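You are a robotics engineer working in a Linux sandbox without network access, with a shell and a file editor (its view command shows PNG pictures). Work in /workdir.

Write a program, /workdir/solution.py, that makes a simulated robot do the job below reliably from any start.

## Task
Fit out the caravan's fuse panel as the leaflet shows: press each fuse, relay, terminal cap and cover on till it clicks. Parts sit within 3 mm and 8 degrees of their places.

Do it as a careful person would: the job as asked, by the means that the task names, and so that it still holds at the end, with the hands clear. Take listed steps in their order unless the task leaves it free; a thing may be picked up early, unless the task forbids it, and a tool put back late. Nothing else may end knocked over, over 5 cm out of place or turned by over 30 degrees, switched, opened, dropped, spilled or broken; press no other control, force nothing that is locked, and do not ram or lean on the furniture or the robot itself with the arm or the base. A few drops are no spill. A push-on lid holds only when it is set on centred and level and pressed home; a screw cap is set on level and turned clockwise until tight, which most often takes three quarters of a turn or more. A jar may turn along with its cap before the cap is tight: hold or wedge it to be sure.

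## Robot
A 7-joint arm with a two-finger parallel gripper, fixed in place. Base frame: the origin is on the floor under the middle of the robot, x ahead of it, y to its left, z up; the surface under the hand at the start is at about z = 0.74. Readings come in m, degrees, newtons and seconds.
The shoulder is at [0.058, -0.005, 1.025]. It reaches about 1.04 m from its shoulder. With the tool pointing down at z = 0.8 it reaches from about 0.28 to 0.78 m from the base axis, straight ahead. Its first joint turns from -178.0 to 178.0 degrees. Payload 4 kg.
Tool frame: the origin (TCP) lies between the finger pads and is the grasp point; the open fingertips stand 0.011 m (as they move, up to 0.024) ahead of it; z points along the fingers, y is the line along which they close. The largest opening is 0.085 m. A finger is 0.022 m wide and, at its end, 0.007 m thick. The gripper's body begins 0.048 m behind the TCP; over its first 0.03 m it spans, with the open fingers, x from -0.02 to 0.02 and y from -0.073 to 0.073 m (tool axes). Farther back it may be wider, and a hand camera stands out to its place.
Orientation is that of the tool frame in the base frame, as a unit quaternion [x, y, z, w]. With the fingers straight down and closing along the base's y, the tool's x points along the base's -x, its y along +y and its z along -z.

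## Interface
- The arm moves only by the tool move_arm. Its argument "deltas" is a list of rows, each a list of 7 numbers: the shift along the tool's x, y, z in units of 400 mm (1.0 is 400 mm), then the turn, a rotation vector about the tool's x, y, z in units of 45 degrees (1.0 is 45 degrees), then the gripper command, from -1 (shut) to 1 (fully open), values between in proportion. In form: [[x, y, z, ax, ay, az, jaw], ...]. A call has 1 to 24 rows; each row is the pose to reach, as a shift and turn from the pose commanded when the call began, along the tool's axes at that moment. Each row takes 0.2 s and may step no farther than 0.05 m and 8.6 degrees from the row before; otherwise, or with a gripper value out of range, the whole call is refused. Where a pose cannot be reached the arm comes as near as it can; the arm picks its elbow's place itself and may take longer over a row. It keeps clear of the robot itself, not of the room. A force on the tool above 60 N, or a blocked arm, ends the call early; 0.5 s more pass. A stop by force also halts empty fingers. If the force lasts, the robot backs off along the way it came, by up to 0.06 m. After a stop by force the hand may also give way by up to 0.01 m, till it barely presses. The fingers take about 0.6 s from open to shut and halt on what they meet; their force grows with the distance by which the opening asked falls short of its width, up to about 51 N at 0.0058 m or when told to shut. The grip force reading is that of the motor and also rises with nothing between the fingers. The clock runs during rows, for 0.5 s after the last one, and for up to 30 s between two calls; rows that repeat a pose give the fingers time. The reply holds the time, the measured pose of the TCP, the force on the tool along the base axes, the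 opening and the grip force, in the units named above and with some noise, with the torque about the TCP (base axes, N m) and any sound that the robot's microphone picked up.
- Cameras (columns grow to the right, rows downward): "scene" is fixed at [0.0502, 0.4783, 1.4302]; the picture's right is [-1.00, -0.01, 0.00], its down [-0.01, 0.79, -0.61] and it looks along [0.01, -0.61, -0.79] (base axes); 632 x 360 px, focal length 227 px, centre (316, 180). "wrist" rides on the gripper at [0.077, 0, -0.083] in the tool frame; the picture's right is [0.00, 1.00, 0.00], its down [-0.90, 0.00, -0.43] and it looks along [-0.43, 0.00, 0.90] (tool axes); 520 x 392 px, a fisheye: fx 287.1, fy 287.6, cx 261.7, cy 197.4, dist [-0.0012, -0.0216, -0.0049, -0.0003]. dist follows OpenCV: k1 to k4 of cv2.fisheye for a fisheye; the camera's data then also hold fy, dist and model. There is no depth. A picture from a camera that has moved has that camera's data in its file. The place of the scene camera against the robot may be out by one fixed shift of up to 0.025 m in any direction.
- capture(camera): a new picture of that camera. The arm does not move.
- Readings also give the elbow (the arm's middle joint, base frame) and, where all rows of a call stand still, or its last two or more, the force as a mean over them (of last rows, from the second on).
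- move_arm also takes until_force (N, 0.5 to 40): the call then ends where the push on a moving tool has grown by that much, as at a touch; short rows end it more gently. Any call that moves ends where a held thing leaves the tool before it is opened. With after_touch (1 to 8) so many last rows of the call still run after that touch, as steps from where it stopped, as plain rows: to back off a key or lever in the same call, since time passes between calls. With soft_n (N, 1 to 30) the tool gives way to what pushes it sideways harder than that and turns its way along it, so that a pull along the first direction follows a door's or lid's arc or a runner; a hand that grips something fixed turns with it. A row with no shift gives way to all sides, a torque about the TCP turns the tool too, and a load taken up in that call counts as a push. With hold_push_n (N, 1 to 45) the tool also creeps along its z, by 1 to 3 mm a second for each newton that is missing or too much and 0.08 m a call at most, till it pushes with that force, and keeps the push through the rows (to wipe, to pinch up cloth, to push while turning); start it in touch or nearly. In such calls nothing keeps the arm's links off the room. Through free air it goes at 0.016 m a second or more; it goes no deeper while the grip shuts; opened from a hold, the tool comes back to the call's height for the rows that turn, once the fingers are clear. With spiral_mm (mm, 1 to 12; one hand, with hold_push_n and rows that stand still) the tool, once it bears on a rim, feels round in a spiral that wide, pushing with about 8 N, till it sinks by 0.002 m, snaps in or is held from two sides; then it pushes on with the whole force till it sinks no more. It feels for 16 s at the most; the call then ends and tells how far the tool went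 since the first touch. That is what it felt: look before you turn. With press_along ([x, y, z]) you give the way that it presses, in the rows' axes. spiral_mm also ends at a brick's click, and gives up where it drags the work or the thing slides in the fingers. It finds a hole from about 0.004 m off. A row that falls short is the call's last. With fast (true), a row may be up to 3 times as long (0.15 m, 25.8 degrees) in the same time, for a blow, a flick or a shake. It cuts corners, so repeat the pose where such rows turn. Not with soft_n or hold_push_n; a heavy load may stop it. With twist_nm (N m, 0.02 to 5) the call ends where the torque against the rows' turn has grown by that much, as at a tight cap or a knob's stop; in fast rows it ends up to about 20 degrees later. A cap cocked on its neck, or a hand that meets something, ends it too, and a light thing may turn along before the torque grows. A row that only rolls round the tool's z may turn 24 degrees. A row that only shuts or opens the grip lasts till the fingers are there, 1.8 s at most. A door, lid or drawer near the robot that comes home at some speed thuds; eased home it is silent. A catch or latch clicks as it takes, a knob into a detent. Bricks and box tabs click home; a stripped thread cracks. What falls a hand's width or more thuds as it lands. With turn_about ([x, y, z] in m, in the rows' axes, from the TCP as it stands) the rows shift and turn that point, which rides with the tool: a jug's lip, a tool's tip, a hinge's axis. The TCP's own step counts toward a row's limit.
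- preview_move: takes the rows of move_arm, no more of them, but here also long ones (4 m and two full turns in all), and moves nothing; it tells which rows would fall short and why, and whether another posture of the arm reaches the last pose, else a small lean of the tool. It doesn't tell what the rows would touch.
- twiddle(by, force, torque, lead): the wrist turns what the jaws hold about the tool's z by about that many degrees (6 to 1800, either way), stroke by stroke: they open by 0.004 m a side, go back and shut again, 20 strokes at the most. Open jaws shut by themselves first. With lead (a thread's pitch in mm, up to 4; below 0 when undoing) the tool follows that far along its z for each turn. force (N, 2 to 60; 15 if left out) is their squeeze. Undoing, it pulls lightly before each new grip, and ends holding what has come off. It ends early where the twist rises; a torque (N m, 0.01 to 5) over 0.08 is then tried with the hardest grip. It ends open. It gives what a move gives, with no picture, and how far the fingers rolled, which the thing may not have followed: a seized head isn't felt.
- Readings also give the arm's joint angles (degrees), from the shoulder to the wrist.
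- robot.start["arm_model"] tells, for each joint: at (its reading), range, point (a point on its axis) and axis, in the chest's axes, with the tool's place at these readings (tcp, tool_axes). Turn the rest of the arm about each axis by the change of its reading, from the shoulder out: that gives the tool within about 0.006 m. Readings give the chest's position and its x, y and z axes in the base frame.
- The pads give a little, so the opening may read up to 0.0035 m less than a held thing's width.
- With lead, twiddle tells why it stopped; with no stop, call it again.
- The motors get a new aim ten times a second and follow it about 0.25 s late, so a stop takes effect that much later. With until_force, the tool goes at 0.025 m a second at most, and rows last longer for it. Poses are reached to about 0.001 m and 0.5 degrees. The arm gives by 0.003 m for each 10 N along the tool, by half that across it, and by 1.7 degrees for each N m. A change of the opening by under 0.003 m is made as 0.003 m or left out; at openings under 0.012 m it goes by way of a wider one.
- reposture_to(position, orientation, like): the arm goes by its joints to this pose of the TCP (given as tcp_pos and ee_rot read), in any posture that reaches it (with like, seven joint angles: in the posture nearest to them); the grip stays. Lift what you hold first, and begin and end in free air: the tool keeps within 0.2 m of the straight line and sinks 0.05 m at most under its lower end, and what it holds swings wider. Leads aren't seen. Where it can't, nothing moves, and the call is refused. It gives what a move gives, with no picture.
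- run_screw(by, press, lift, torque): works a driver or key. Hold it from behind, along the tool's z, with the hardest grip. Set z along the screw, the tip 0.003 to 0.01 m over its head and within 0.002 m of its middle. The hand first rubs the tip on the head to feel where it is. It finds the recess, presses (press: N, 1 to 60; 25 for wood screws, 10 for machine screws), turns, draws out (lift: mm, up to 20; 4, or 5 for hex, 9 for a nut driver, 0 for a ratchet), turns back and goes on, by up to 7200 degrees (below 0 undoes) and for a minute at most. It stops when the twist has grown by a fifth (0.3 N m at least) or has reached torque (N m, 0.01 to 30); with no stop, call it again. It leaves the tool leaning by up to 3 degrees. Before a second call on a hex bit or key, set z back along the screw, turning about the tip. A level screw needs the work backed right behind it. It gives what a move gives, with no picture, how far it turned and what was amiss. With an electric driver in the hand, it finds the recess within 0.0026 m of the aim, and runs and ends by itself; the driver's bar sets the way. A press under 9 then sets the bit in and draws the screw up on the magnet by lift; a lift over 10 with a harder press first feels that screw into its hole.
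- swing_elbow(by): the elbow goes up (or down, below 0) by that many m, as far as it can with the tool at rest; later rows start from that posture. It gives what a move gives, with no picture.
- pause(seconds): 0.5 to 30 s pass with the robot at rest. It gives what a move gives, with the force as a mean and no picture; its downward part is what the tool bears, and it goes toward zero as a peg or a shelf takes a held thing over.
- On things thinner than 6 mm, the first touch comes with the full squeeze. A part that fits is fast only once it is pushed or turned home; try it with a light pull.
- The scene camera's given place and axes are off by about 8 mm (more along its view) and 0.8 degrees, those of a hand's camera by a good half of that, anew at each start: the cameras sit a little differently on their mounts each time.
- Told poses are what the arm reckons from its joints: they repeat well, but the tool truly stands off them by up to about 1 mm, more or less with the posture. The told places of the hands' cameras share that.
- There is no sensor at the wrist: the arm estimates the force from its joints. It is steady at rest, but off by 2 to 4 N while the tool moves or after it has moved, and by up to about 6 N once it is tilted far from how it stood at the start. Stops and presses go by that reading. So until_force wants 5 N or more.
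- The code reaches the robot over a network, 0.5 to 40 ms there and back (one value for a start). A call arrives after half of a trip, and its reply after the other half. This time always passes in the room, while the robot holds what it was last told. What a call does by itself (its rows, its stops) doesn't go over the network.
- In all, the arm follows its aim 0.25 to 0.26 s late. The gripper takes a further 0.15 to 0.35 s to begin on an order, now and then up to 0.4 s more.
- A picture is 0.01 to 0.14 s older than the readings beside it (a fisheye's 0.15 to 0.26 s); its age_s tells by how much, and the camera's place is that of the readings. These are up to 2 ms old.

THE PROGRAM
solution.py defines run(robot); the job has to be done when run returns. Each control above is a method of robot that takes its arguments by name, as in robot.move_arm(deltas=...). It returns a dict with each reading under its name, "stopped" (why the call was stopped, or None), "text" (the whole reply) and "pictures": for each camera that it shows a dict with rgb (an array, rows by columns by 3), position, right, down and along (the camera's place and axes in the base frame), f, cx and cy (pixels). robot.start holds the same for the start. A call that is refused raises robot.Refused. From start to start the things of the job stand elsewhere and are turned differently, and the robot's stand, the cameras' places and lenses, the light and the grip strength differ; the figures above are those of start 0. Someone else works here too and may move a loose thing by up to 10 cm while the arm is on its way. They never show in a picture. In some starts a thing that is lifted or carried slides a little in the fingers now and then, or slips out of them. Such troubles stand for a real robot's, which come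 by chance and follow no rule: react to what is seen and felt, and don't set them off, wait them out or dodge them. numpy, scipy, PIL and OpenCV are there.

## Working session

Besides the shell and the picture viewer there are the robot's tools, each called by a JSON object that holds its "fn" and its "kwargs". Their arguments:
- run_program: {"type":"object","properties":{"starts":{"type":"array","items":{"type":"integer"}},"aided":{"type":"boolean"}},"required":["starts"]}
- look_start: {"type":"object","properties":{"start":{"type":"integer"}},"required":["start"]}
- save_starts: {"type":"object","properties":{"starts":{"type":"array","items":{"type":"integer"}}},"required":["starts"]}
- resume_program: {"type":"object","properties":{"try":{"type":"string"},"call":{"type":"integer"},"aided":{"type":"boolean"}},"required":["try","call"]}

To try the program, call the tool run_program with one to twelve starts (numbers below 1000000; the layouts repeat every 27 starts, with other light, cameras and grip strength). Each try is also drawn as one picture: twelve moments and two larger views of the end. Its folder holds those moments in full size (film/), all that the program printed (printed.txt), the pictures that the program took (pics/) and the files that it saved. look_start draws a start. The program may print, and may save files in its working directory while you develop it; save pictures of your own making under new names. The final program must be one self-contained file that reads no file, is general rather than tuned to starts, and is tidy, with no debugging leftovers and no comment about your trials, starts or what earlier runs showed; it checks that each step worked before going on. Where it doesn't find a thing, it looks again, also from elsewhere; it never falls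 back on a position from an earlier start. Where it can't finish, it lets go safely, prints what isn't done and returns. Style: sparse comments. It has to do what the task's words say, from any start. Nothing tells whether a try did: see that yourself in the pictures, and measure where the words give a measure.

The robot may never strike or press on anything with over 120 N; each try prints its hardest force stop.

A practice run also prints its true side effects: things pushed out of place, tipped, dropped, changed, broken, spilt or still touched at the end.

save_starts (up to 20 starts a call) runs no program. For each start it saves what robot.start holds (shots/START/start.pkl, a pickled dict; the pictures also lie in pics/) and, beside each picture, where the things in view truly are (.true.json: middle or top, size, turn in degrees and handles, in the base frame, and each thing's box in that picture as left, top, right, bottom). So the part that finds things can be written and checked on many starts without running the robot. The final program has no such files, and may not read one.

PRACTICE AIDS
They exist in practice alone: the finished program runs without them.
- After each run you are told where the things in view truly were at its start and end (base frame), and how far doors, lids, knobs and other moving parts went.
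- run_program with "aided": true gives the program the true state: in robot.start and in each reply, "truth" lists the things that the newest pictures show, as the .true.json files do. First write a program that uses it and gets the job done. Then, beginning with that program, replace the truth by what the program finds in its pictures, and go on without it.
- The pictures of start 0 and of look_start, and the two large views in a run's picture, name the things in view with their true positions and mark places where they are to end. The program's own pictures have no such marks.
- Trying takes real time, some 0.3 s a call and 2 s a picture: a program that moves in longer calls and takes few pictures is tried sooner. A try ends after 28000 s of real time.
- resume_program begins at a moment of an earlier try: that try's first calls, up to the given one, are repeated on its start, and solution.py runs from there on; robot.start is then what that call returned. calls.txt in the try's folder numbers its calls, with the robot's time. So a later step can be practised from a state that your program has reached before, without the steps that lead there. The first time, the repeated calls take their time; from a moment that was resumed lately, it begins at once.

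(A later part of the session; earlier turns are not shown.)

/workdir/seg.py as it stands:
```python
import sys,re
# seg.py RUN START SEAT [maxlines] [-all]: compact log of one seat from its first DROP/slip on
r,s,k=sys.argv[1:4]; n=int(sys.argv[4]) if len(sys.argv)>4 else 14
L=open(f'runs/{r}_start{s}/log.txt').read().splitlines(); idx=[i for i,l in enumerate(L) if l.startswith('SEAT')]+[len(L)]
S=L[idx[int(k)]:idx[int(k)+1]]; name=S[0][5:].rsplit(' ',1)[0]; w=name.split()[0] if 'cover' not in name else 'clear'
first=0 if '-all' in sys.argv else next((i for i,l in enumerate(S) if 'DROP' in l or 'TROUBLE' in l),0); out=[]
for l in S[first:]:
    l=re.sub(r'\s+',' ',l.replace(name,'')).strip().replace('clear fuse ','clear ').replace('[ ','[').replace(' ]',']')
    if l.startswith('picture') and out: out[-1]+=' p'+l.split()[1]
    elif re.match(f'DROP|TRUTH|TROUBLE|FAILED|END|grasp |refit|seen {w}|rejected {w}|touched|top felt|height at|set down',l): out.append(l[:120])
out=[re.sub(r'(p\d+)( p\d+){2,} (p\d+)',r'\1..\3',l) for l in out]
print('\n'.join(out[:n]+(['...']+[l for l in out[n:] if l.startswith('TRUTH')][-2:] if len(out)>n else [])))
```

{"fn": "run_program", "kwargs": {"starts": [102,103,104,105,106,107,108,109,110,111,112,113]}}

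```text
start 102: the program ran to its end; ended at 1185 s after 882 calls; force stops 0; side effects: none; picture: runs/035_start102/film.png
truly, at the start (base frame, m): red fuse middle [0.705, -0.325, 0.743], turned 61.0 degrees; orange fuse middle [0.47, 0.394, 0.743], turned 86.0 degrees; blue fuse middle [0.662, 0.105, 0.743], turned 75.0 degrees; red fuse middle [0.69, 0.162, 0.743], turned -128.0 degrees; yellow fuse middle [0.781, -0.346, 0.743], turned -178.0 degrees; blue fuse middle [0.37, -0.074, 0.743], turned -60.0 degrees; green fuse middle [0.459, 0.161, 0.743], turned -57.0 degrees; orange fuse middle [0.665, -0.124, 0.743], turned 143.0 degrees; yellow fuse middle [0.396, 0.148, 0.743], turned -109.0 degrees; red fuse middle [0.635, -0.357, 0.743], turned 0.0 degrees; black relay middle [0.671, -0.268, 0.748], turned -13.0 degrees; purple relay middle [0.589, -0.237, 0.752], turned 173.0 degrees; black relay middle [0.436, -0.039, 0.748], turned -19.0 degrees; red terminal cap middle [0.553, -0.428, 0.751], turned 96.0 degrees; black terminal cap middle [0.584, -0.504, 0.751], turned -12.0 degrees; fuse cover middle [0.664, 0.356, 0.752], turned -101.0 degrees
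truly, at the end (base frame, m): red fuse middle [0.58, 0.03, 0.778], turned -90.0 degrees; orange fuse middle [0.52, 0.056, 0.779], turned -90.0 degrees; blue fuse middle [0.58, 0.056, 0.779], turned -90.0 degrees; red fuse middle [0.58, 0.108, 0.779], turned -90.0 degrees; yellow fuse middle [0.52, 0.03, 0.779], turned -90.0 degrees; blue fuse middle [0.52, 0.108, 0.779], turned -90.0 degrees; green fuse middle [0.519, 0.082, 0.779], turned -90.0 degrees; orange fuse middle [0.58, 0.082, 0.778], turned 90.0 degrees; yellow fuse middle [0.58, 0.004, 0.778], turned -90.0 degrees; red fuse middle [0.52, 0.004, 0.779], turned -90.0 degrees; black relay middle [0.506, -0.052, 0.787], turned -90.0 degrees; purple relay middle [0.55, -0.052, 0.787], turned -90.0 degrees; black relay middle [0.594, -0.052, 0.787], turned -90.0 degrees; red terminal cap middle [0.58, -0.108, 0.779], turned 117.0 degrees; black terminal cap middle [0.52, -0.108, 0.779], turned -15.0 degrees; fuse cover middle [0.58, 0.056, 0.781], turned -90.0 degrees
red fuse in place 1 of the back row: the part slipped out of the fingers
orange fuse in place 2 of the back row: it did not click
red fuse in place 4 of the back row: the part slipped out of the fingers
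red fuse in place 4 of the back row: the fingers did not close on it squarely
red fuse in place 4 of the back row: the fingers did not close on it squarely
red fuse in place 4 of the back row: the fingers did not close on it squarely
blue fuse in place 1 of the front row: the part slipped out of the fingers
orange fuse in place 3 of the front row: the fingers did not close on it squarely
cover of the front row: the part slipped out of the fingers
Every part has clicked home.

start 103: the program ran to its end; ended at 1294 s after 1077 calls; force stops 0; side effects: none; picture: runs/035_start103/film.png
truly, at the start (base frame, m): red fuse middle [0.391, -0.125, 0.743], turned 159.0 degrees; orange fuse middle [0.45, -0.154, 0.743], turned 15.0 degrees; blue fuse middle [0.333, 0.18, 0.743], turned 48.0 degrees; red fuse middle [0.68, 0.336, 0.743], turned -3.0 degrees; blue fuse middle [0.701, -0.267, 0.743], turned -13.0 degrees; green fuse middle [0.692, 0.194, 0.743], turned -159.0 degrees; orange fuse middle [0.46, -0.098, 0.743], turned 178.0 degrees; yellow fuse middle [0.445, 0.137, 0.743], turned 99.0 degrees; red fuse middle [0.325, -0.291, 0.743], turned -3.0 degrees; black relay middle [0.619, -0.456, 0.748], turned 7.0 degrees; purple relay middle [0.364, -0.187, 0.748], turned 105.0 degrees; black relay middle [0.685, -0.15, 0.748], turned 84.0 degrees; red terminal cap middle [0.54, -0.477, 0.751], turned -11.0 degrees; black terminal cap middle [0.647, -0.204, 0.751], turned -110.0 degrees; fuse cover middle [0.429, 0.031, 0.752], turned -98.0 degrees; fuse cover middle [0.633, 0.175, 0.752], turned -73.0 degrees
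truly, at the end (base frame, m): red fuse middle [0.58, 0.058, 0.778], turned -90.0 degrees; orange fuse middle [0.52, 0.006, 0.778], turned -90.0 degrees; blue fuse middle [0.52, 0.058, 0.778], turned -90.0 degrees; red fuse middle [0.58, -0.02, 0.779], turned -90.0 degrees; yellow fuse middle [0.52, -0.02, 0.779], turned -90.0 degrees; blue fuse middle [0.58, 0.006, 0.778], turned -90.0 degrees; green fuse middle [0.52, 0.032, 0.779], turned -90.0 degrees; orange fuse middle [0.58, 0.032, 0.778], turned -90.0 degrees; yellow fuse middle [0.58, -0.046, 0.779], turned -90.0 degrees; red fuse middle [0.52, -0.046, 0.778], turned -90.0 degrees; black relay middle [0.506, -0.102, 0.787], turned -90.0 degrees; purple relay middle [0.55, -0.102, 0.787], turned -90.0 degrees; black relay middle [0.594, -0.102, 0.787], turned -90.0 degrees; red terminal cap middle [0.58, -0.158, 0.779], turned 12.0 degrees; black terminal cap middle [0.52, -0.158, 0.779], turned -116.0 degrees; fuse cover middle [0.58, 0.006, 0.781], turned 90.0 degrees
cover of the back row: its socket was not felt
cover of the back row: its socket was not felt
cover of the back row: it does not sit in the fingers as planned
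cover of the front row: it does not sit in the fingers as planned
Every part has clicked home.

start 104: the program ran to its end; ended at 1127 s after 819 calls; force stops 3, the hardest at 60 N; side effects: none; picture: runs/035_start104/film.png
truly, at the start (base frame, m): red fuse middle [0.668, 0.021, 0.743], turned -51.0 degrees; orange fuse middle [0.507, 0.263, 0.743], turned -120.0 degrees; blue fuse middle [0.714, 0.127, 0.743], turned 85.0 degrees; red fuse middle [0.619, 0.391, 0.743], turned 80.0 degrees; yellow fuse middle [0.766, -0.097, 0.743], turned -122.0 degrees; blue fuse middle [0.715, 0.076, 0.743], turned 53.0 degrees; green fuse middle [0.648, 0.422, 0.743], turned -14.0 degrees; orange fuse middle [0.496, 0.056, 0.743], turned -138.0 degrees; yellow fuse middle [0.496, 0.563, 0.743], turned -178.0 degrees; red fuse middle [0.742, -0.267, 0.743], turned -117.0 degrees; black relay middle [0.503, -0.21, 0.748], turned -92.0 degrees; purple relay middle [0.601, -0.237, 0.748], turned -158.0 degrees; black relay middle [0.517, 0.01, 0.748], turned -135.0 degrees; red terminal cap middle [0.531, -0.289, 0.751], turned 33.0 degrees; black terminal cap middle [0.428, 0.047, 0.751], turned -53.0 degrees; fuse cover middle [0.456, 0.197, 0.752], turned 83.0 degrees
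truly, at the end (base frame, m): red fuse middle [0.63, 0.23, 0.778], turned -90.0 degrees; orange fuse middle [0.63, 0.282, 0.778], turned -90.0 degrees; blue fuse middle [0.63, 0.256, 0.78], turned -90.0 degrees; red fuse middle [0.629, 0.308, 0.779], turned -90.0 degrees; yellow fuse middle [0.63, 0.204, 0.778], turned -90.0 degrees; blue fuse middle [0.57, 0.308, 0.778], turned -90.0 degrees; green fuse middle [0.57, 0.282, 0.778], turned -90.0 degrees; orange fuse middle [0.569, 0.256, 0.779], turned -90.0 degrees; yellow fuse middle [0.569, 0.23, 0.779], turned -90.0 degrees; red fuse middle [0.57, 0.204, 0.78], turned -90.0 degrees; black relay middle [0.503, -0.21, 0.748], turned -92.0 degrees; purple relay middle [0.437, 0.138, 0.748], turned 17.0 degrees; black relay middle [0.644, 0.149, 0.787], turned -90.0 degrees; red terminal cap middle [0.531, -0.289, 0.751], turned 33.0 degrees; black terminal cap middle [0.428, 0.047, 0.751], turned -53.0 degrees; fuse cover middle [0.369, 0.172, 0.752], turned 89.0 degrees
purple relay in socket 2: the arm did not get through
purple relay in socket 2: the arm did not get through
purple relay in socket 2: the arm did not get through
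purple relay in socket 2: the arm did not get through
purple relay in socket 2: the arm did not get through
purple relay in socket 2: the arm did not get through
purple relay in socket 2: the arm did not get through
purple relay in socket 2: the arm did not get through
purple relay in socket 2: the arm did not get through
purple relay in socket 2: the arm did not get through
purple relay in socket 2: the arm did not get through
purple relay in socket 2: the arm did not get through
purple relay in socket 2: the arm did not get through
purple relay in socket 2: the arm did not get through
purple relay in socket 2: the arm did not get through
purple relay in socket 2: the arm did not get through
purple relay in socket 2: the arm did not get through
purple relay in socket 2: the arm did not get through
purple relay in socket 2: the arm did not get through
purple relay in socket 2: the arm did not get through
purple relay in socket 2: the arm did not get through
purple relay in socket 2: the arm did not get through
Not done: purple relay in socket 2; black relay in socket 3; red terminal cap; black terminal cap; cover of the back row; cover of the front row

start 105: the program ran to its end; ended at 1220 s after 1003 calls; force stops 0; side effects: none; picture: runs/035_start105/film.png
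truly, at the start (base frame, m): orange fuse middle [0.71, 0.26, 0.743], turned -154.0 degrees; blue fuse middle [0.69, 0.315, 0.743], turned 151.0 degrees; red fuse middle [0.692, 0.433, 0.743], turned 127.0 degrees; yellow fuse middle [0.408, 0.049, 0.743], turned -160.0 degrees; blue fuse middle [0.558, -0.094, 0.743], turned -157.0 degrees; green fuse middle [0.473, 0.483, 0.743], turned 24.0 degrees; orange fuse middle [0.407, -0.003, 0.743], turned 40.0 degrees; yellow fuse middle [0.463, 0.169, 0.743], turned -13.0 degrees; red fuse middle [0.692, 0.145, 0.743], turned -52.0 degrees; black relay middle [0.452, -0.053, 0.748], turned -85.0 degrees; purple relay middle [0.579, -0.018, 0.748], turned -87.0 degrees; black relay middle [0.686, -0.051, 0.748], turned 35.0 degrees; red terminal cap middle [0.672, -0.246, 0.751], turned -38.0 degrees; black terminal cap middle [0.342, -0.147, 0.751], turned -153.0 degrees; fuse cover middle [0.395, 0.293, 0.752], turned 103.0 degrees; fuse cover middle [0.629, 0.461, 0.752], turned -86.0 degrees
truly, at the end (base frame, m): red fuse middle [0.521, 0.154, 0.778], turned 90.0 degrees; orange fuse middle [0.58, 0.232, 0.779], turned -90.0 degrees; blue fuse middle [0.58, 0.206, 0.779], turned -90.0 degrees; red fuse middle [0.58, 0.18, 0.779], turned -90.0 degrees; yellow fuse middle [0.52, 0.18, 0.778], turned 90.0 degrees; blue fuse middle [0.52, 0.258, 0.779], turned -90.0 degrees; green fuse middle [0.52, 0.232, 0.779], turned -90.0 degrees; orange fuse middle [0.52, 0.206, 0.778], turned -90.0 degrees; yellow fuse middle [0.58, 0.154, 0.78], turned -90.0 degrees; red fuse middle [0.58, 0.258, 0.778], turned -90.0 degrees; black relay middle [0.506, 0.098, 0.787], turned -90.0 degrees; purple relay middle [0.55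, 0.098, 0.787], turned -90.0 degrees; black relay middle [0.594, 0.098, 0.787], turned -90.0 degrees; red terminal cap middle [0.58, 0.042, 0.779], turned 135.0 degrees; black terminal cap middle [0.52, 0.042, 0.779], turned -162.0 degrees; fuse cover middle [0.58, 0.206, 0.781], turned 90.0 degrees
orange fuse in place 3 of the front row: the fingers did not close on it squarely
yellow fuse in place 4 of the front row: the part slipped out of the fingers
red fuse in place 5 of the front row: the part slipped out of the fingers
red fuse in place 5 of the front row: the part slipped out of the fingers
black relay in socket 1: the part slipped out of the fingers
red terminal cap: the part slipped out of the fingers
cover of the front row: its socket was not felt
Every part has clicked home.

start 106: the program ran to its end; ended at 1110 s after 899 calls; force stops 0; side effects: none; picture: runs/035_start106/film.png
truly, at the start (base frame, m): orange fuse middle [0.464, 0.249, 0.743], turned 69.0 degrees; blue fuse middle [0.653, 0.078, 0.743], turned 160.0 degrees; red fuse middle [0.651, 0.165, 0.743], turned 132.0 degrees; green fuse middle [0.538, 0.459, 0.743], turned -69.0 degrees; orange fuse middle [0.649, -0.131, 0.743], turned -12.0 degrees; yellow fuse middle [0.404, 0.117, 0.743], turned 109.0 degrees; red fuse middle [0.678, 0.035, 0.743], turned 14.0 degrees; black relay middle [0.376, -0.15, 0.748], turned -168.0 degrees; purple relay middle [0.668, -0.364, 0.748], turned -18.0 degrees; black relay middle [0.736, -0.291, 0.748], turned -43.0 degrees; red terminal cap middle [0.472, -0.326, 0.751], turned 149.0 degrees; black terminal cap middle [0.711, -0.414, 0.751], turned -150.0 degrees; fuse cover middle [0.594, 0.336, 0.752], turned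 -74.0 degrees; fuse cover middle [0.701, 0.339, 0.752], turned -90.0 degrees; fuse holder middle [0.525, 0.335, 0.746], turned -90.0 degrees
truly, at the end (base frame, m): red fuse middle [0.52, 0.054, 0.779], turned 90.0 degrees; orange fuse middle [0.58, 0.132, 0.779], turned -90.0 degrees; blue fuse middle [0.58, 0.106, 0.778], turned -90.0 degrees; red fuse middle [0.58, 0.158, 0.778], turned -90.0 degrees; yellow fuse middle [0.58, 0.054, 0.778], turned -90.0 degrees; blue fuse middle [0.52, 0.158, 0.779], turned -90.0 degrees; green fuse middle [0.52, 0.132, 0.779], turned -90.0 degrees; orange fuse middle [0.52, 0.106, 0.778], turned -90.0 degrees; yellow fuse middle [0.52, 0.08, 0.778], turned -90.0 degrees; red fuse middle [0.58, 0.08, 0.779], turned -90.0 degrees; black relay middle [0.594, -0.002, 0.787], turned -90.0 degrees; purple relay middle [0.55, -0.002, 0.787], turned -90.0 degrees; black relay middle [0.506, -0.002, 0.787], turned -90.0 degrees; red terminal cap middle [0.58, -0.058, 0.779], turned 150.0 degrees; black terminal cap middle [0.52, -0.058, 0.779], turned 153.0 degrees; fuse cover middle [0.58, 0.106, 0.781], turned -90.0 degrees
blue fuse in place 1 of the front row: a finger came down on something
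blue fuse in place 1 of the front row: the part slipped out of the fingers
red fuse in place 5 of the front row: the part slipped out of the fingers
cover of the back row: its socket was not felt
Every part has clicked home.

start 107: the program ran to its end; ended at 1020 s after 801 calls; force stops 0; side effects: none; picture: runs/035_start107/film.png
truly, at the start (base frame, m): red fuse middle [0.201, -0.528, 0.743], turned 67.0 degrees; orange fuse middle [0.563, -0.482, 0.743], turned -58.0 degrees; blue fuse middle [0.546, -0.33, 0.745], turned -31.0 degrees; red fuse middle [0.595, -0.293, 0.743], turned 6.0 degrees; yellow fuse middle [0.358, -0.662, 0.743], turned -66.0 degrees; blue fuse middle [0.297, -0.729, 0.743], turned -130.0 degrees; green fuse middle [0.303, -0.33, 0.743], turned 129.0 degrees; orange fuse middle [0.246, -0.358, 0.743], turned 62.0 degrees; yellow fuse middle [0.809, -0.234, 0.743], turned 6.0 degrees; red fuse middle [0.125, -0.455, 0.743], turned -35.0 degrees; black relay middle [0.103, -0.748, 0.748], turned -3.0 degrees; purple relay middle [0.257, -0.503, 0.748], turned 151.0 degrees; black relay middle [0.476, -0.585, 0.748], turned -141.0 degrees; red terminal cap middle [-0.004, -0.717, 0.751], turned 150.0 degrees; black terminal cap middle [0.405, -0.742, 0.751], turned 73.0 degrees; fuse cover middle [0.55, -0.117, 0.752], turned -166.0 degrees
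truly, at the end (base frame, m): red fuse middle [0.467, -0.425, 0.778], turned -135.0 degrees; orange fuse middle [0.503, -0.387, 0.778], turned -135.0 degrees; blue fuse middle [0.485, -0.406, 0.78], turned -135.0 degrees; red fuse middle [0.522, -0.369, 0.779], turned 45.0 degrees; yellow fuse middle [0.448, -0.443, 0.779], turned -135.0 degrees; blue fuse middle [0.479, -0.327, 0.778], turned 45.0 degrees; green fuse middle [0.461, -0.345, 0.779], turned -135.0 degrees; orange fuse middle [0.443, -0.364, 0.779], turned -135.0 degrees; yellow fuse middle [0.424, -0.382, 0.779], turned -135.0 degrees; red fuse middle [0.406, -0.401, 0.779], turned -135.0 degrees; black relay middle [0.356, -0.43, 0.787], turned -135.0 degrees; purple relay middle [0.387, -0.461, 0.787], turned -135.0 degrees; black relay middle [0.418, -0.492, 0.787], turned -135.0 degrees; red terminal cap middle [0.369, -0.522, 0.779], turned -180.0 degrees; black terminal cap middle [0.327, -0.479, 0.779], turned 147.0 degrees; fuse cover middle [0.443, -0.364, 0.781], turned 45.0 degrees
red fuse in place 1 of the back row: the part slipped out of the fingers
blue fuse in place 1 of the front row: the part slipped out of the fingers
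blue fuse in place 1 of the front row: the part slipped out of the fingers
yellow fuse in place 4 of the front row: the part slipped out of the fingers
black relay in socket 1: the part slipped out of the fingers
black relay in socket 3: the part slipped out of the fingers
cover of the front row: the part slipped out of the fingers
Every part has clicked home.

start 108: the program ran to its end; ended at 875 s after 694 calls; force stops 0; side effects: none; picture: runs/035_start108/film.png
truly, at the start (base frame, m): red fuse middle [0.688, -0.188, 0.743], turned -164.0 degrees; orange fuse middle [0.693, 0.157, 0.743], turned -31.0 degrees; blue fuse middle [0.599, 0.294, 0.743], turned -170.0 degrees; red fuse middle [0.653, 0.106, 0.743], turned -177.0 degrees; yellow fuse middle [0.745, -0.314, 0.743], turned -52.0 degrees; blue fuse middle [0.557, -0.43, 0.743], turned 55.0 degrees; green fuse middle [0.495, 0.427, 0.743], turned 151.0 degrees; orange fuse middle [0.661, -0.479, 0.743], turned -16.0 degrees; yellow fuse middle [0.427, 0.044, 0.743], turned -107.0 degrees; red fuse middle [0.466, -0.292, 0.743], turned 98.0 degrees; black relay middle [0.581, -0.173, 0.748], turned 75.0 degrees; purple relay middle [0.667, -0.235, 0.748], turned 174.0 degrees; black relay middle [0.632, -0.152, 0.748], turned -103.0 degrees; red terminal cap middle [0.676, -0.128, 0.751], turned 165.0 degrees; black terminal cap middle [0.718, -0.451, 0.751], turned 107.0 degrees; fuse cover middle [0.666, -0.016, 0.752], turned 78.0 degrees
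truly, at the end (base frame, m): red fuse middle [0.58, 0.03, 0.779], turned -90.0 degrees; orange fuse middle [0.58, 0.082, 0.779], turned -90.0 degrees; blue fuse middle [0.58, 0.056, 0.778], turned -90.0 degrees; yellow fuse middle [0.52, 0.03, 0.778], turned -90.0 degrees; blue fuse middle [0.52, 0.108, 0.778], turned -90.0 degrees; green fuse middle [0.52, 0.082, 0.779], turned -90.0 degrees; orange fuse middle [0.52, 0.056, 0.779], turned -90.0 degrees; yellow fuse middle [0.58, 0.004, 0.779], turned -90.0 degrees; red fuse middle [0.52, 0.004, 0.779], turned -90.0 degrees; black relay middle [0.506, -0.052, 0.787], turned -90.0 degrees; purple relay middle [0.55, -0.052, 0.787], turned -90.0 degrees; black relay middle [0.594, -0.052, 0.787], turned -90.0 degrees; red terminal cap middle [0.58, -0.108, 0.779], turned 157.0 degrees; black terminal cap middle [0.52, -0.108, 0.779], turned 102.0 degrees; fuse cover middle [0.58, 0.056, 0.781], turned 90.0 degrees; fuse cover middle [0.52, 0.056, 0.781], turned -90.0 degrees
Every part has clicked home.

start 109: the program ran to its end; ended at 948 s after 759 calls; force stops 0; side effects: none; picture: runs/035_start109/film.png
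truly, at the start (base frame, m): red fuse middle [0.287, -0.338, 0.743], turned 101.0 degrees; orange fuse middle [0.622, -0.431, 0.743], turned -43.0 degrees; blue fuse middle [0.543, -0.466, 0.743], turned -52.0 degrees; red fuse middle [0.576, -0.148, 0.743], turned 77.0 degrees; blue fuse middle [0.22, -0.683, 0.743], turned 125.0 degrees; green fuse middle [0.475, -0.207, 0.743], turned -109.0 degrees; orange fuse middle [0.512, -0.54, 0.743], turned 64.0 degrees; yellow fuse middle [0.752, -0.167, 0.743], turned 67.0 degrees; red fuse middle [0.357, -0.552, 0.743], turned -128.0 degrees; black relay middle [0.366, -0.776, 0.748], turned 102.0 degrees; purple relay middle [0.252, -0.447, 0.748], turned 114.0 degrees; black relay middle [0.442, -0.572, 0.748], turned -2.0 degrees; red terminal cap middle [0.196, -0.722, 0.751], turned -65.0 degrees; black terminal cap middle [0.2, -0.389, 0.751], turned -44.0 degrees; fuse cover middle [0.776, -0.275, 0.752], turned 48.0 degrees; fuse cover middle [0.679, -0.277, 0.752], turned -136.0 degrees
truly, at the end (base frame, m): red fuse middle [0.441, -0.365, 0.778], turned -135.0 degrees; orange fuse middle [0.539, -0.352, 0.779], turned -135.0 degrees; blue fuse middle [0.52, -0.37, 0.779], turned -135.0 degrees; red fuse middle [0.557, -0.334, 0.779], turned -135.0 degrees; yellow fuse middle [0.46, -0.347, 0.779], turned -135.0 degrees; blue fuse middle [0.515, -0.292, 0.779], turned -135.0 degrees; green fuse middle [0.496, -0.31, 0.778], turned -135.0 degrees; orange fuse middle [0.478, -0.328, 0.779], turned -135.0 degrees; yellow fuse middle [0.484, -0.408, 0.779], turned -135.0 degrees; red fuse middle [0.502, -0.389, 0.779], turned -135.0 degrees; black relay middle [0.392, -0.394, 0.787], turned -135.0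 degrees; purple relay middle [0.423, -0.425, 0.787], turned -135.0 degrees; black relay middle [0.454, -0.457, 0.787], turned -135.0 degrees; red terminal cap middle [0.404, -0.487, 0.779], turned -76.0 degrees; black terminal cap middle [0.362, -0.444, 0.779], turned -59.0 degrees; fuse cover middle [0.478, -0.328, 0.781], turned 45.0 degrees
cover of the front row: there is no free way
Every part has clicked home.

start 110: the program ran to its end; ended at 901 s after 727 calls; force stops 0; side effects: none; picture: runs/035_start110/film.png
truly, at the start (base frame, m): red fuse middle [0.282, -0.379, 0.743], turned 42.0 degrees; orange fuse middle [0.684, -0.294, 0.743], turned -6.0 degrees; blue fuse middle [0.642, -0.08, 0.743], turned 91.0 degrees; red fuse middle [0.58, -0.208, 0.743], turned -7.0 degrees; yellow fuse middle [0.375, -0.332, 0.743], turned 112.0 degrees; blue fuse middle [0.43, -0.528, 0.743], turned 140.0 degrees; green fuse middle [0.746, -0.037, 0.743], turned 101.0 degrees; orange fuse middle [0.317, -0.424, 0.743], turned 127.0 degrees; yellow fuse middle [0.601, -0.408, 0.743], turned -47.0 degrees; red fuse middle [0.403, -0.278, 0.743], turned -58.0 degrees; black relay middle [0.224, -0.441, 0.748], turned 12.0 degrees; purple relay middle [0.438, -0.677, 0.748], turned 91.0 degrees; black relay middle [0.345, -0.709, 0.748], turned 82.0 degrees; red terminal cap middle [0.259, -0.65, 0.751], turned -12.0 degrees; black terminal cap middle [0.117, -0.603, 0.751], turned 169.0 degrees; fuse cover middle [0.722, -0.193, 0.752], turned -152.0 degrees
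truly, at the end (base frame, m): red fuse middle [0.477, -0.33, 0.779], turned -135.0 degrees; orange fuse middle [0.574, -0.317, 0.778], turned -135.0 degrees; blue fuse middle [0.55, -0.256, 0.778], turned -135.0 degrees; red fuse middle [0.593, -0.299, 0.778], turned -135.0 degrees; yellow fuse middle [0.495, -0.311, 0.778], turned -135.0 degrees; blue fuse middle [0.556, -0.335, 0.778], turned -135.0 degrees; green fuse middle [0.532, -0.275, 0.779], turned -135.0 degrees; orange fuse middle [0.514, -0.293, 0.778], turned -135.0 degrees; yellow fuse middle [0.519, -0.372, 0.779], turned -135.0 degrees; red fuse middle [0.537, -0.354, 0.779], turned -135.0 degrees; black relay middle [0.489, -0.421, 0.787], turned -135.0 degrees; purple relay middle [0.458, -0.39, 0.787], turned -135.0 degrees; black relay middle [0.427, -0.359, 0.787], turned -135.0 degrees; red terminal cap middle [0.44, -0.451, 0.779], turned -2.0 degrees; black terminal cap middle [0.397, -0.409, 0.779], turned -178.0 degrees; fuse cover middle [0.556, -0.335, 0.781], turned -135.0 degrees
cover of the front row: there is no free way
Every part has clicked home.

start 111: the program ran to its end; ended at 991 s after 732 calls; force stops 0; side effects: none; picture: runs/035_start111/film.png
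truly, at the start (base frame, m): red fuse middle [0.671, -0.18, 0.743], turned 101.0 degrees; orange fuse middle [0.542, 0.346, 0.743], turned -114.0 degrees; blue fuse middle [0.4, 0.313, 0.743], turned 71.0 degrees; red fuse middle [0.494, 0.431, 0.743], turned 27.0 degrees; yellow fuse middle [0.363, -0.236, 0.743], turned -139.0 degrees; blue fuse middle [0.591, -0.448, 0.743], turned -146.0 degrees; green fuse middle [0.71, 0.097, 0.743], turned 93.0 degrees; orange fuse middle [0.406, -0.035, 0.743], turned 104.0 degrees; yellow fuse middle [0.39, 0.058, 0.743], turned 40.0 degrees; red fuse middle [0.667, -0.458, 0.743], turned -137.0 degrees; black relay middle [0.668, -0.02, 0.748], turned 86.0 degrees; purple relay middle [0.744, -0.228, 0.748], turned 63.0 degrees; black relay middle [0.614, -0.379, 0.748], turned 27.0 degrees; red terminal cap middle [0.548, -0.401, 0.751], turned 33.0 degrees; black terminal cap middle [0.473, -0.153, 0.751], turned -97.0 degrees; fuse cover middle [0.607, 0.276, 0.752], turned -81.0 degrees
truly, at the end (base frame, m): red fuse middle [0.58, 0.08, 0.778], turned -90.0 degrees; orange fuse middle [0.58, 0.132, 0.779], turned -90.0 degrees; blue fuse middle [0.58, 0.106, 0.779], turned -90.0 degrees; yellow fuse middle [0.52, 0.08, 0.778], turned -90.0 degrees; blue fuse middle [0.52, 0.158, 0.778], turned -90.0 degrees; green fuse middle [0.52, 0.132, 0.779], turned -90.0 degrees; orange fuse middle [0.52, 0.106, 0.778], turned -90.0 degrees; yellow fuse middle [0.58, 0.054, 0.778], turned -90.0 degrees; red fuse middle [0.52, 0.054, 0.779], turned -90.0 degrees; black relay middle [0.594, -0.002, 0.787], turned -90.0 degrees; purple relay middle [0.55, -0.002, 0.787], turned -90.0 degrees; black relay middle [0.506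, -0.001, 0.787], turned -90.0 degrees; red terminal cap middle [0.58, -0.058, 0.779], turned 44.0 degrees; black terminal cap middle [0.52, -0.058, 0.78], turned -125.0 degrees; fuse cover middle [0.58, 0.106, 0.781], turned -90.0 degrees; fuse cover middle [0.52, 0.106, 0.781], turned -90.0 degrees
Every part has clicked home.

start 112: the program ran to its end; ended at 1053 s after 822 calls; force stops 0; side effects: none; picture: runs/035_start112/film.png
truly, at the start (base frame, m): red fuse middle [0.438, -0.096, 0.743], turned -6.0 degrees; orange fuse middle [0.772, 0.167, 0.743], turned -93.0 degrees; blue fuse middle [0.407, 0.265, 0.743], turned -14.0 degrees; red fuse middle [0.437, 0.213, 0.743], turned -94.0 degrees; yellow fuse middle [0.725, -0.263, 0.743], turned 29.0 degrees; blue fuse middle [0.406, 0.024, 0.743], turned 162.0 degrees; green fuse middle [0.414, 0.081, 0.743], turned 26.0 degrees; orange fuse middle [0.356, -0.319, 0.743], turned -38.0 degrees; yellow fuse middle [0.752, 0.389, 0.743], turned 63.0 degrees; red fuse middle [0.67, -0.319, 0.743], turned 115.0 degrees; black relay middle [0.567, -0.444, 0.748], turned -103.0 degrees; purple relay middle [0.705, -0.155, 0.748], turned 8.0 degrees; black relay middle [0.435, -0.023, 0.748], turned -12.0 degrees; red terminal cap middle [0.655, -0.168, 0.751], turned -34.0 degrees; black terminal cap middle [0.464, -0.26, 0.751], turned 36.0 degrees; fuse cover middle [0.589, 0.446, 0.752], turned -146.0 degrees
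truly, at the end (base frame, m): red fuse middle [0.58, 0.03, 0.778], turned -90.0 degrees; orange fuse middle [0.58, 0.082, 0.779], turned -90.0 degrees; blue fuse middle [0.52, 0.108, 0.778], turned -90.0 degrees; red fuse middle [0.58, 0.108, 0.778], turned -90.0 degrees; yellow fuse middle [0.58, 0.004, 0.778], turned -90.0 degrees; blue fuse middle [0.58, 0.056, 0.778], turned -90.0 degrees; green fuse middle [0.52, 0.082, 0.779], turned -90.0 degrees; orange fuse middle [0.52, 0.056, 0.778], turned -90.0 degrees; yellow fuse middle [0.52, 0.03, 0.779], turned -90.0 degrees; red fuse middle [0.52, 0.004, 0.779], turned -90.0 degrees; black relay middle [0.506, -0.052, 0.787], turned -90.0 degrees; purple relay middle [0.55, -0.052, 0.787], turned -90.0 degrees; black relay middle [0.594, -0.052, 0.787], turned -90.0 degrees; red terminal cap middle [0.58, -0.108, 0.779], turned -46.0 degrees; black terminal cap middle [0.52, -0.108, 0.779], turned 39.0 degrees; fuse cover middle [0.52, 0.056, 0.781], turned 90.0 degrees
red fuse in place 1 of the back row: it did not click
red fuse in place 1 of the back row: it did not click
Every part has clicked home.

start 113: the program ran to its end; ended at 946 s after 751 calls; force stops 0; side effects: none; picture: runs/035_start113/film.png
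truly, at the start (base frame, m): red fuse middle [0.035, -0.611, 0.743], turned -171.0 degrees; orange fuse middle [0.548, -0.19, 0.743], turned 138.0 degrees; blue fuse middle [0.385, -0.309, 0.743], turned 157.0 degrees; red fuse middle [0.461, -0.165, 0.743], turned 83.0 degrees; yellow fuse middle [0.347, -0.268, 0.743], turned -166.0 degrees; blue fuse middle [0.635, -0.398, 0.743], turned -28.0 degrees; green fuse middle [0.627, -0.029, 0.743], turned -44.0 degrees; orange fuse middle [0.278, -0.373, 0.743], turned 66.0 degrees; yellow fuse middle [0.438, -0.109, 0.743], turned -106.0 degrees; red fuse middle [0.151, -0.657, 0.743], turned 115.0 degrees; black relay middle [0.326, -0.326, 0.748], turned -166.0 degrees; purple relay middle [0.487, -0.547, 0.748], turned -61.0 degrees; black relay middle [0.546, -0.498, 0.748], turned -12.0 degrees; red terminal cap middle [0.236, -0.465, 0.751], turned -44.0 degrees; black terminal cap middle [0.254, -0.292, 0.751], turned 153.0 degrees; fuse cover middle [0.646, -0.286, 0.752], turned 28.0 degrees
truly, at the end (base frame, m): red fuse middle [0.442, -0.365, 0.779], turned -135.0 degrees; orange fuse middle [0.539, -0.352, 0.778], turned -135.0 degrees; blue fuse middle [0.515, -0.291, 0.778], turned -135.0 degrees; red fuse middle [0.557, -0.334, 0.778], turned -135.0 degrees; yellow fuse middle [0.484, -0.407, 0.778], turned -135.0 degrees; blue fuse middle [0.52, -0.371, 0.778], turned -135.0 degrees; green fuse middle [0.496, -0.31, 0.779], turned -135.0 degrees; orange fuse middle [0.478, -0.328, 0.778], turned -135.0 degrees; yellow fuse middle [0.459, -0.346, 0.779], turned -135.0 degrees; red fuse middle [0.502, -0.389, 0.778], turned -135.0 degrees; black relay middle [0.391, -0.395, 0.787], turned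 -135.0 degrees; purple relay middle [0.423, -0.425, 0.787], turned -135.0 degrees; black relay middle [0.454, -0.457, 0.787], turned -135.0 degrees; red terminal cap middle [0.404, -0.486, 0.779], turned -34.0 degrees; black terminal cap middle [0.362, -0.444, 0.779], turned 125.0 degrees; fuse cover middle [0.52, -0.371, 0.781], turned 45.0 degrees
Every part has clicked home.
```

```bash
cd /workdir; awk '/SEAT purple/{f=1} f' runs/035_start104/log.txt | head -48 | cut -c1-200; echo; awk '/SEAT purple/{exit} {a[NR]=$0} END{for(i=NR-22;i<NR;i++) print a[i]}' runs/035_start104/log.txt | grep -v "slide\|press" | cut -c1-130
```

```text
SEAT purple relay in socket 2 703.1
    t705.9 [0.5804, -0.1876, 0.7988] F[0.0, 1.4, -0.1] w0.0848 g0.0 q[-35, 43, -24, 105, 52, 23, -50]  
    t706.6 [0.5805, -0.1873, 0.7984] F[0.1, 1.4, -0.3] w0.0848 g0.0 q[-35, 43, -24, 105, 52, 23, -50]  
    t707.3 [0.5814, -0.1873, 0.7968] F[0.6, 1.6, -0.1] w0.0848 g0.1 q[-35, 43, -24, 104, 52, 23, -50]  
   picture 71
    t708.6 [0.5531, -0.2516, 0.797] F[0.0, 0.4, -0.5] w0.0848 g0.0 q[-46, 44, -27, 105, 51, 22, -40]  
   picture 72
   seen purple relay at [ 0.5992 -0.2366  0.748 ] yaw -159.0 up [1. 0. 0.] q 0.96 n 4380
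    t710.2 [0.5527, -0.2522, 0.8113] F[0.3, 1.4, -0.2] w0.0848 g0.1 q[-47, 43, -30, 104, 49, 24, -38]  
    t714.3 [0.6046, -0.234, 0.8246] F[1.3, 0.8, 0.3] w0.0332 g0.0 q[-25, 50, -3, 71, 2, 59, -138]  
   picture 73
   refit purple relay at [ 0.6    -0.2363  0.748 ] yaw -158.4 up [1. 0. 0.] q 0.93 n 1763 moved [0.7547 0.3621 0.    ]
  grasp relay to stage cost 0.5 axis 1 lean 0 roll -135 [ 0.6056 -0.2341  0.7671] 0.033 False
    t716.0 [0.6049, -0.2342, 0.7866] F[-0.1, 0.3, 1.0] w0.0332 g0.1 q[-25, 53, -4, 72, 4, 54, -138]  
    t717.5 [0.6057, -0.2343, 0.767] F[0.6, 0.4, 0.2] w0.0332 g0.2 q[-25, 55, -4, 73, 4, 52, -138]  
   height at grasp -0.08182
    t718.7 [0.6058, -0.2343, 0.7671] F[0.6, 0.5, 0.3] w0.0228 g42.7 q[-25, 55, -4, 73, 4, 52, -138]  
    t719.7 [0.6052, -0.2341, 0.8127] F[-0.4, 2.1, 0.9] w0.0228 g42.7 q[-25, 51, -3, 71, 3, 58, -137]  
    t723.9 [0.374, 0.1178, 0.8123] F[-0.3, 1.2, 1.1] w0.0228 g42.8 q[2, 30, -25, 125, 24, 30, -115]  
    t724.8 [0.3748, 0.118, 0.7918] F[-4.4, -1.1, 35.2] w0.0228 g43.1 q[4, 32, -22, 126, 27, 26, -117]  
    t725.6 [0.3748, 0.1181, 0.7917] F[-5.4, -1.8, 38.4] w0.0228 g42.8 q[4, 32, -22, 126, 27, 26, -117]  
    missed by [  0.3  -1.2 -12.6] [0.2 0.1 0.1]
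    t726.3 [0.3749, 0.1181, 0.7917] F[-4.5, -1.7, 37.1] w0.0228 g43.3 q[4, 32, -21, 126, 27, 26, -117]  
    t727.0 [0.3749, 0.1181, 0.7916] F[-5.7, -1.8, 38.1] w0.0228 g42.6 q[4, 32, -21, 126, 27, 26, -117]  
    missed by [  0.3  -1.3 -12.5] [0.3 0.1 0.1]
    t727.7 [0.3752, 0.1183, 0.7916] F[-1.7, 0.2, 4.6] w0.0228 g42.8 q[4, 32, -23, 126, 28, 26, -118]  
    t729.4 [0.3755, 0.1176, 0.8163] F[1.0, -0.2, -0.7] w0.0228 g42.8 q[1, 29, -26, 125, 24, 31, -115]  
    t731.2 [0.3744, 0.1177, 1.0401] F[0.4, -0.4, -0.9] w0.0228 g42.8 q[-12, 7, -36, 102, 4, 72, -95]  
    t732.2 [0.4291, 0.1358, 1.039] F[0.1, 1.0, 0.6] w0.0228 g42.9 q[-9, 16, -38, 93, 10, 75, -100]  
    t737.7 [0.4288, 0.1352, 1.0397] F[-0.4, 0.4, -0.9] w0.0228 g43.0 q[18, 6, -3, 102, 1, 62, -4]  
  TROUBLE purple relay in socket 2 the arm did not get through
    t738.6 [0.4289, 0.1352, 1.065] F[1.3, 1.1, -0.5] w0.0228 g43.1 q[18, 5, -3, 99, 1, 67, -4]  
    t742.0 [0.3738, 0.1177, 0.797] F[0.1, 1.2, 0.5] w0.0228 g43.0 q[28, 29, 11, 127, -13, 25, -77]  
    t742.7 [0.3743, 0.1179, 0.7914] F[-3.2, -0.9, 32.8] w0.0228 g43.8 q[28, 30, 10, 127, -13, 24, -77]  
    t743.5 [0.3743, 0.1178, 0.7914] F[-3.8, -0.7, 33.9] w0.0228 g43.2 q[28, 30, 10, 127, -13, 24, -76]  
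    missed by [  0.4  -0.7 -12.4] [ 0.1 -0.  -0.1]
    t744.2 [0.3743, 0.1178, 0.7913] F[-3.4, -1.3, 33.5] w0.0228 g42.9 q[28, 30, 10, 127, -13, 24, -76]  
    t744.9 [0.3743, 0.1178, 0.7912] F[-3.5, -2.6, 35.9] w0.0228 g42.2 q[28, 30, 10, 127, -13, 24, -76]  
    missed by [  0.4  -0.7 -12.2] [ 0.2 -0.1  0.1]
    t745.6 [0.3743, 0.1178, 0.7912] F[0.4, 0.7, 0.5] w0.0228 g43.0 q[28, 30, 10, 127, -13, 24, -76]  
    t746.5 [0.3743, 0.1178, 0.8157] F[0.6, 0.0, -0.4] w0.0228 g42.5 q[29, 26, 12, 126, -12, 28, -78]  
    t748.2 [0.374, 0.1178, 1.0402] F[0.1, 1.3, -0.2] w0.0228 g42.8 q[35, 4, 16, 103, -2, 72, -88]  
    t749.1 [0.4293, 0.1353, 1.0392] F[-0.1, 0.1, -0.8] w0.0228 g42.5 q[33, 12, 17, 94, -4, 74, -85]  
    t754.0 [0.4288, 0.135, 1.0399] F[0.5, 1.5, -0.1] w0.0228 g43.0 q[26, 5, 6, 103, 0, 62, -3]  
  TROUBLE purple relay in socket 2 the arm did not get through
    t754.9 [0.4284, 0.1349, 1.0651] F[0.9, 1.4, 0.7] w0.0228 g42.9 q[25, 4, 6, 100, 0, 66, -3]  
    t758.2 [0.373, 0.1174, 0.797] F[-1.2, 0.9, -0.9] w0.0228 g43.3 q[28, 29, 11, 127, -13, 25, -77]  
    t759.0 [0.3734, 0.1175, 0.791] F[-4.3, -1.5, 29.5] w0.0228 g42.7 q[28, 30, 10, 127, -13, 24, -76]  

    t692.7 [0.6418, 0.137, 0.818] F[3.6, 0.8, 14.1] w0.0228 g42.7 q[-17, 57, -36, 74, 6, 52, -98]  
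    t693.4 [0.6421, 0.1369, 0.8174] F[3.0, 0.7, 16.8] w0.0228 g42.9 q[-17, 57, -36, 74, 6, 52, -97]  
    t694.1 [0.6421, 0.1369, 0.8172] F[3.6, 0.8, 18.6] w0.0228 g42.2 q[-17, 57, -36, 75, 6, 52, -97]  
    t694.8 [0.6422, 0.137, 0.8159] F[4.2, -0.2, 22.3] w0.0228 g42.7 q[-17, 57, -35, 74, 6, 52, -97]  
    t695.5 [0.6421, 0.1369, 0.8158] F[4.9, 0.4, 23.9] w0.0228 g42.7 q[-17, 57, -36, 75, 6, 51, -97]  
    t696.3 [0.642, 0.1368, 0.8154] F[4.0, 0.1, 26.7] w0.0228 g42.7 q[-17, 57, -36, 75, 6, 51, -97]  
    t697.0 [0.6423, 0.1367, 0.8148] F[4.8, 0.3, 29.8] w0.0228 g43.4 q[-17, 57, -36, 74, 5, 52, -97]  
    t697.7 [0.6422, 0.1366, 0.8144] F[5.1, 0.6, 32.9] w0.0228 g42.8 q[-17, 57, -36, 75, 5, 51, -97]  
    t698.4 [0.6423, 0.1367, 0.8107] F[8.8, 1.0, 29.9] w0.0228 g43.1 q[-17, 58, -36, 75, 5, 51, -97] snap 
    t699.5 [0.6426, 0.1371, 0.8108] F[5.6, 1.0, -0.4] w0.0228 g42.9 q[-16, 58, -35, 74, 5, 52, -97]  
    t702.0 [0.643, 0.1356, 0.812] F[0.3, 1.2, 0.8] w0.0316 g0.0 q[-17, 58, -35, 74, 5, 52, -97]  
    t703.1 [0.641, 0.1372, 0.8496] F[1.3, 0.6, 0.6] w0.0316 g0.0 q[-16, 54, -35, 73, 4, 56, -98]  
  END black relay in socket 1 height 0 clicks 1
```

```bash
cd /workdir && grep -n -B3 "60 N\|above 60\|force on the tool [^c]" runs/035_start104/log.txt | cut -c1-170 | head -16; tail -12 runs/035_start104/log.txt | cut -c1-150; for a in "103 15" "105 16" "106 15"; do echo "== $a"; python3 seg.py 035 $a 22 -all | cut -c1-140; done
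```

```text
1445-  TROUBLE purple relay in socket 2 the arm did not get through
1446-    t893.6 [0.4294, 0.1352, 1.0653] F[0.3, 1.2, 0.2] w0.0228 g43.1 q[20, 5, -1, 99, 1, 66, -4]  
1447-    t897.7 [0.3733, 0.1187, 0.7967] F[1.3, 0.7, 0.5] w0.0228 g42.6 q[28, 29, 11, 127, -13, 25, -77]  
1448:    t898.6 [0.3732, 0.1189, 0.7889] F[-0.2, 2.4, 2.3] w0.0228 g42.3 q[28, 30, 10, 127, -13, 24, -77]  stopped in row 1: the force on the tool passed its limit at 60 
--
1473-  TROUBLE purple relay in socket 2 the arm did not get through
1474-    t929.0 [0.4288, 0.1348, 1.0652] F[0.1, 0.8, -1.7] w0.0228 g42.8 q[22, 5, 1, 99, 0, 67, -3]  
1475-    t932.3 [0.3738, 0.118, 0.7967] F[1.9, 0.6, 1.0] w0.0228 g42.4 q[29, 29, 12, 127, -14, 25, -76]  
1476:    t933.2 [0.3735, 0.1179, 0.789] F[0.5, 2.1, 2.0] w0.0228 g42.6 q[29, 30, 11, 127, -14, 24, -75]  stopped in row 1: the force on the tool passed its limit at 60 N 
--
1543-  TROUBLE purple relay in socket 2 the arm did not get through
1544-    t1010.5 [0.429, 0.1358, 1.0653] F[-0.9, 1.6, 0.4] w0.0228 g43.1 q[23, 5, 3, 99, 0, 67, -3]  
1545-    t1013.9 [0.3739, 0.1177, 0.7967] F[0.9, 0.2, -0.1] w0.0228 g42.8 q[28, 29, 11, 127, -12, 25, -78]  
1546:    t1014.8 [0.3732, 0.1176, 0.789] F[0.9, -0.2, 1.8] w0.0228 g42.6 q[28, 30, 10, 127, -13, 24, -77]  stopped in row 1: the force on the tool passed its limit at 60 
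    t1099.0 [0.3732, 0.1177, 0.789] F[0.0, 2.2, 3.4] w0.0228 g43.3 q[29, 30, 11, 127, -15, 24, -75]  
    t1100.0 [0.3732, 0.1174, 0.8143] F[-0.3, 0.0, 0.4] w0.0228 g42.8 q[29, 26, 12, 126, -12, 28, -78]  
    t1101.7 [0.3727, 0.1172, 1.0401] F[0.9, 1.5, 0.5] w0.0228 g42.6 q[35, 4, 16, 103, -2, 72, -88]  
    t1102.6 [0.4295, 0.1351, 1.0395] F[-0.5, 1.2, -0.3] w0.0228 g43.0 q[33, 12, 17, 94, -4, 74, -85]  
    t1107.4 [0.429, 0.1353, 1.0398] F[-0.3, 0.8, 1.0] w0.0228 g42.9 q[20, 6, 0, 103, 1, 62, -4]  
    t1112.7 [0.4284, 0.1356, 0.9449] F[0.1, 1.2, 1.2] w0.0228 g42.4 q[20, 12, -1, 115, 1, 44, -4]  
    t1118.0 [0.4293, 0.1355, 0.85] F[-0.6, 1.4, 0.2] w0.0228 g42.4 q[20, 22, 0, 123, 2, 24, -5]  
    t1123.2 [0.4288, 0.1351, 0.7653] F[0.4, 0.9, 1.6] w0.0228 g42.6 q[21, 35, 0, 127, 2, 8, -5]  stopped in row 23: the force on the tool changed by a
    ended early:  joints allow a turn about the tool's z of: [250.0, -250.0] 
    t1124.2 [0.4287, 0.1351, 0.7653] F[0.6, 1.1, 0.9] w0.0328 g0.2 q[21, 35, 0, 127, 2, 8, -5]  
    t1125.3 [0.4287, 0.1353, 0.7951] F[0.2, 0.3, -0.1] w0.0328 g0.0 q[21, 30, 0, 126, 2, 14, -5]  
    t1127.2 [0.4287, 0.1349, 0.8959] F[0.1, 0.7, -0.3] w0.0328 g0.1 q[20, 17, -1, 120, 2, 34, -4]  
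== 103 15
seen clear cover at [0.4308 0.0317 0.7525] yaw 82.4 up [0. 0. 1.] q 0.96 n 32483 p96
refit clear cover at [0.4305 0.0322 0.7525] yaw 82.4 up [0. 0. 1.] q 0.97 n 10816 moved [-0.2943 0.5093 0.]
grasp fuse cover direct cost 0.5 axis 1 lean 0 roll -102 [0.4308 0.0317 0.7726] 0.041 False
height at grasp -0.4846 p97
touched 2.999 over the mouth [-0.1 -0.4 10.2]
TROUBLE its socket was not felt
set down at height 7.599 p98 p99
seen clear cover at [0.4211 0.0047 0.7525] yaw 90.7 up [0. 0. 1.] q 0.97 n 32723 p100
refit clear cover at [0.4209 0.005 0.7525] yaw 90.6 up [0. 0. 1.] q 0.97 n 10709 moved [-0.2434 0.3499 0.]
grasp fuse cover direct cost 0.6 axis 1 lean 0 roll -90 [0.4211 0.0047 0.7726] 0.041 False
height at grasp 0.3154 p101
touched -0.7995 over the mouth [-0. -0.4 6.4]
TROUBLE its socket was not felt
set down at height 4.401 p102
refit clear cover at [0.4207 0.0046 0.7525] yaw -89.4 up [0. 0. -1.] q 0.92 n 8646 moved [0.8431 0.1453 0.]
grasp fuse cover to stage cost 2.0 axis 1 lean 28 roll -89 [0.42 -0.0037 0.769] 0.041 False
height at grasp 0.01183
set down at height -1.072 p103
refit clear cover at [0.4199 0.0044 0.808] yaw 90.7 up [1. 0. 0.] q nan n 0 moved [0. 0. 0.]
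grasp fuse cover to stage cost 2.6 axis 1 lean 65 roll 92 [0.4201 -0.011 0.8149] 0.041 False
height at grasp -0.03667
set down at height -1.275 p104
...
== 105 16
seen clear cover at [0.6297 0.4613 0.7525] yaw 94.0 up [0. 0. 1.] q 0.97 n 28031 p125
refit clear cover at [0.6292 0.4622 0.7525] yaw 94.1 up [0. 0. 1.] q 0.97 n 9083 moved [-0.4922 0.9637 0.]
grasp fuse cover direct cost 1.0 axis 1 lean 12 roll -125 [0.6301 0.4564 0.7744] 0.041 False
height at grasp -0.1563 p126
touched -1.4 over the mouth [0.5 0.3 5.8]
TROUBLE its socket was not felt
set down at height 4.4 p127 p128
seen clear cover at [0.3999 0.2304 0.7525] yaw 124.0 up [0. 0. 1.] q 0.96 n 28410 p129
refit clear cover at [0.3988 0.2314 0.7525] yaw 124.0 up [0. 0. 1.] q 0.98 n 9250 moved [-1.1001 1.0195 0.]
grasp fuse cover direct cost 0.4 axis 1 lean 0 roll -90 [0.3999 0.2304 0.7726] 0.041 False
height at grasp 0.01538 p130
touched -6.2 over the mouth [0.2 -0.1 1.]
END height 0 clicks 1
== 106 15
seen clear cover at [0.5949 0.3362 0.7525] yaw 106.4 up [0. 0. 1.] q 0.97 n 30683 p105
refit clear cover at [0.5947 0.3363 0.7525] yaw 106.3 up [0. 0. 1.] q 0.98 n 9921 moved [-0.1903 0.1199 0.]
grasp fuse cover direct cost 0.4 axis 1 lean 0 roll -106 [0.5949 0.3362 0.7726] 0.041 False
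height at grasp -0.2846 p106
touched -0.1991 over the mouth [0.1 0.2 7.]
TROUBLE its socket was not felt
set down at height 5.901 p107 p108
seen clear cover at [0.4297 0.1101 0.7525] yaw 93.8 up [0. 0. 1.] q 0.97 n 30542 p109
refit clear cover at [0.4292 0.11 0.7525] yaw 93.9 up [0. 0. 1.] q 0.98 n 10033 moved [-0.522 -0.0738 0.]
grasp fuse cover direct cost 0.4 axis 1 lean 0 roll -103 [0.4297 0.1101 0.7726] 0.041 False
height at grasp -0.2846 p110
touched -6.199 over the mouth [0. -0.1 1.]
END height 0 clicks 1
```

```bash
cd /workdir && sed -n 1,62p src/20_camera.py
```

```text
CAMERA_PLACE, CAMERA_AXIS = np.array([0.077, 0, -0.083]), unit([-0.43, 0, 0.9])


class View:
    """A wrist picture with the camera's place, corrected by how the camera sits on its mount."""

    def __init__(self, picture, tool, opening, mount):
        self.rgb = picture['rgb'].astype(np.float32)
        self.focal = np.array([picture['f'], picture.get('fy', picture['f'])])
        self.centre = np.array([picture['cx'], picture['cy']])
        self.dist = np.array(picture['dist'])
        axes = np.array([picture['right'], picture['down'], picture['along']]).T
        self.told = frame(picture['position'], Rotation.from_matrix(axes).as_matrix())
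        self.tool, self.opening = tool, opening
        self.remount(mount)

    def remount(self, mount):
        self.pose = nudged(self.told, mount)
        self.eye = self.pose[:3, 3]
        height, width = self.rgb.shape[:2]
        rows, columns = np.mgrid[:height, :width]
        self.lens = np.hypot(columns - self.centre[0], rows - self.centre[1]) < 0.97 * self.focal[0]
        self.lens[:2] = self.lens[-2:] = self.lens[:, :2] = self.lens[:, -2:] = False
        hand = [apply(self.tool, box_skin(b, 0.012)) for b in finger_boxes(self.opening) + HAND_BOXES[:1]]
        self.clear = (self.lens & ~self.covered(hand, 2 if np.any(mount) else 15)).astype(np.float32)

    def covered(self, clouds, margin):
        """The pixels that convex point clouds cover, with a margin."""
        mask = np.zeros(self.rgb.shape[:2], np.uint8)
        for points in clouds:
            points = points[angle_between(points - self.eye, self.pose[:3, 2]) < 80]
            if len(points) > 2:
                outline = cv2.convexHull(self.project(points).astype(np.float32))
                cv2.fillConvexPoly(mask, np.round(outline * 8).astype(np.int32), 1, shift=3)
        return cv2.dilate(mask, cv2.getStructuringElement(cv2.MORPH_ELLIPSE, (2 * margin + 1,) * 2)) > 0

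    def project(self, points, pose=None):
        pose = self.pose if pose is None else pose
        local = (points - pose[:3, 3]) @ pose[:3, :3]
        radius = np.hypot(local[..., 0], local[..., 1]) + 1e-12
        theta = np.minimum(np.arctan2(radius, local[..., 2]), 1.45)
        bent = theta * np.polyval([*self.dist[::-1], 1], theta * theta)
        return local[..., :2] * (bent / radius)[..., None] * self.focal + self.centre

    def rays(self, pixels):
        xy = (np.asarray(pixels, float) - self.centre) / self.focal
        bent = np.linalg.norm(xy, axis=-1, keepdims=True) + 1e-12
        theta = bent
        for _ in range(6):
            theta = bent / np.polyval([*self.dist[::-1], 1], theta * theta)
        return np.concatenate([xy / bent * np.sin(theta), np.cos(theta)], -1) @ self.pose[:3, :3].T

    def on_level(self, pixels, z):
        rays = self.rays(pixels)
        return self.eye + rays * (z - self.eye[2]) / np.minimum(rays[..., 2:], -1e-3)

    def shows(self, points):
        return sample(self.clear, self.project(points)) > 0.99


def sample(image, pixels, mode=cv2.INTER_LINEAR):
    count = pixels.size // 2
```

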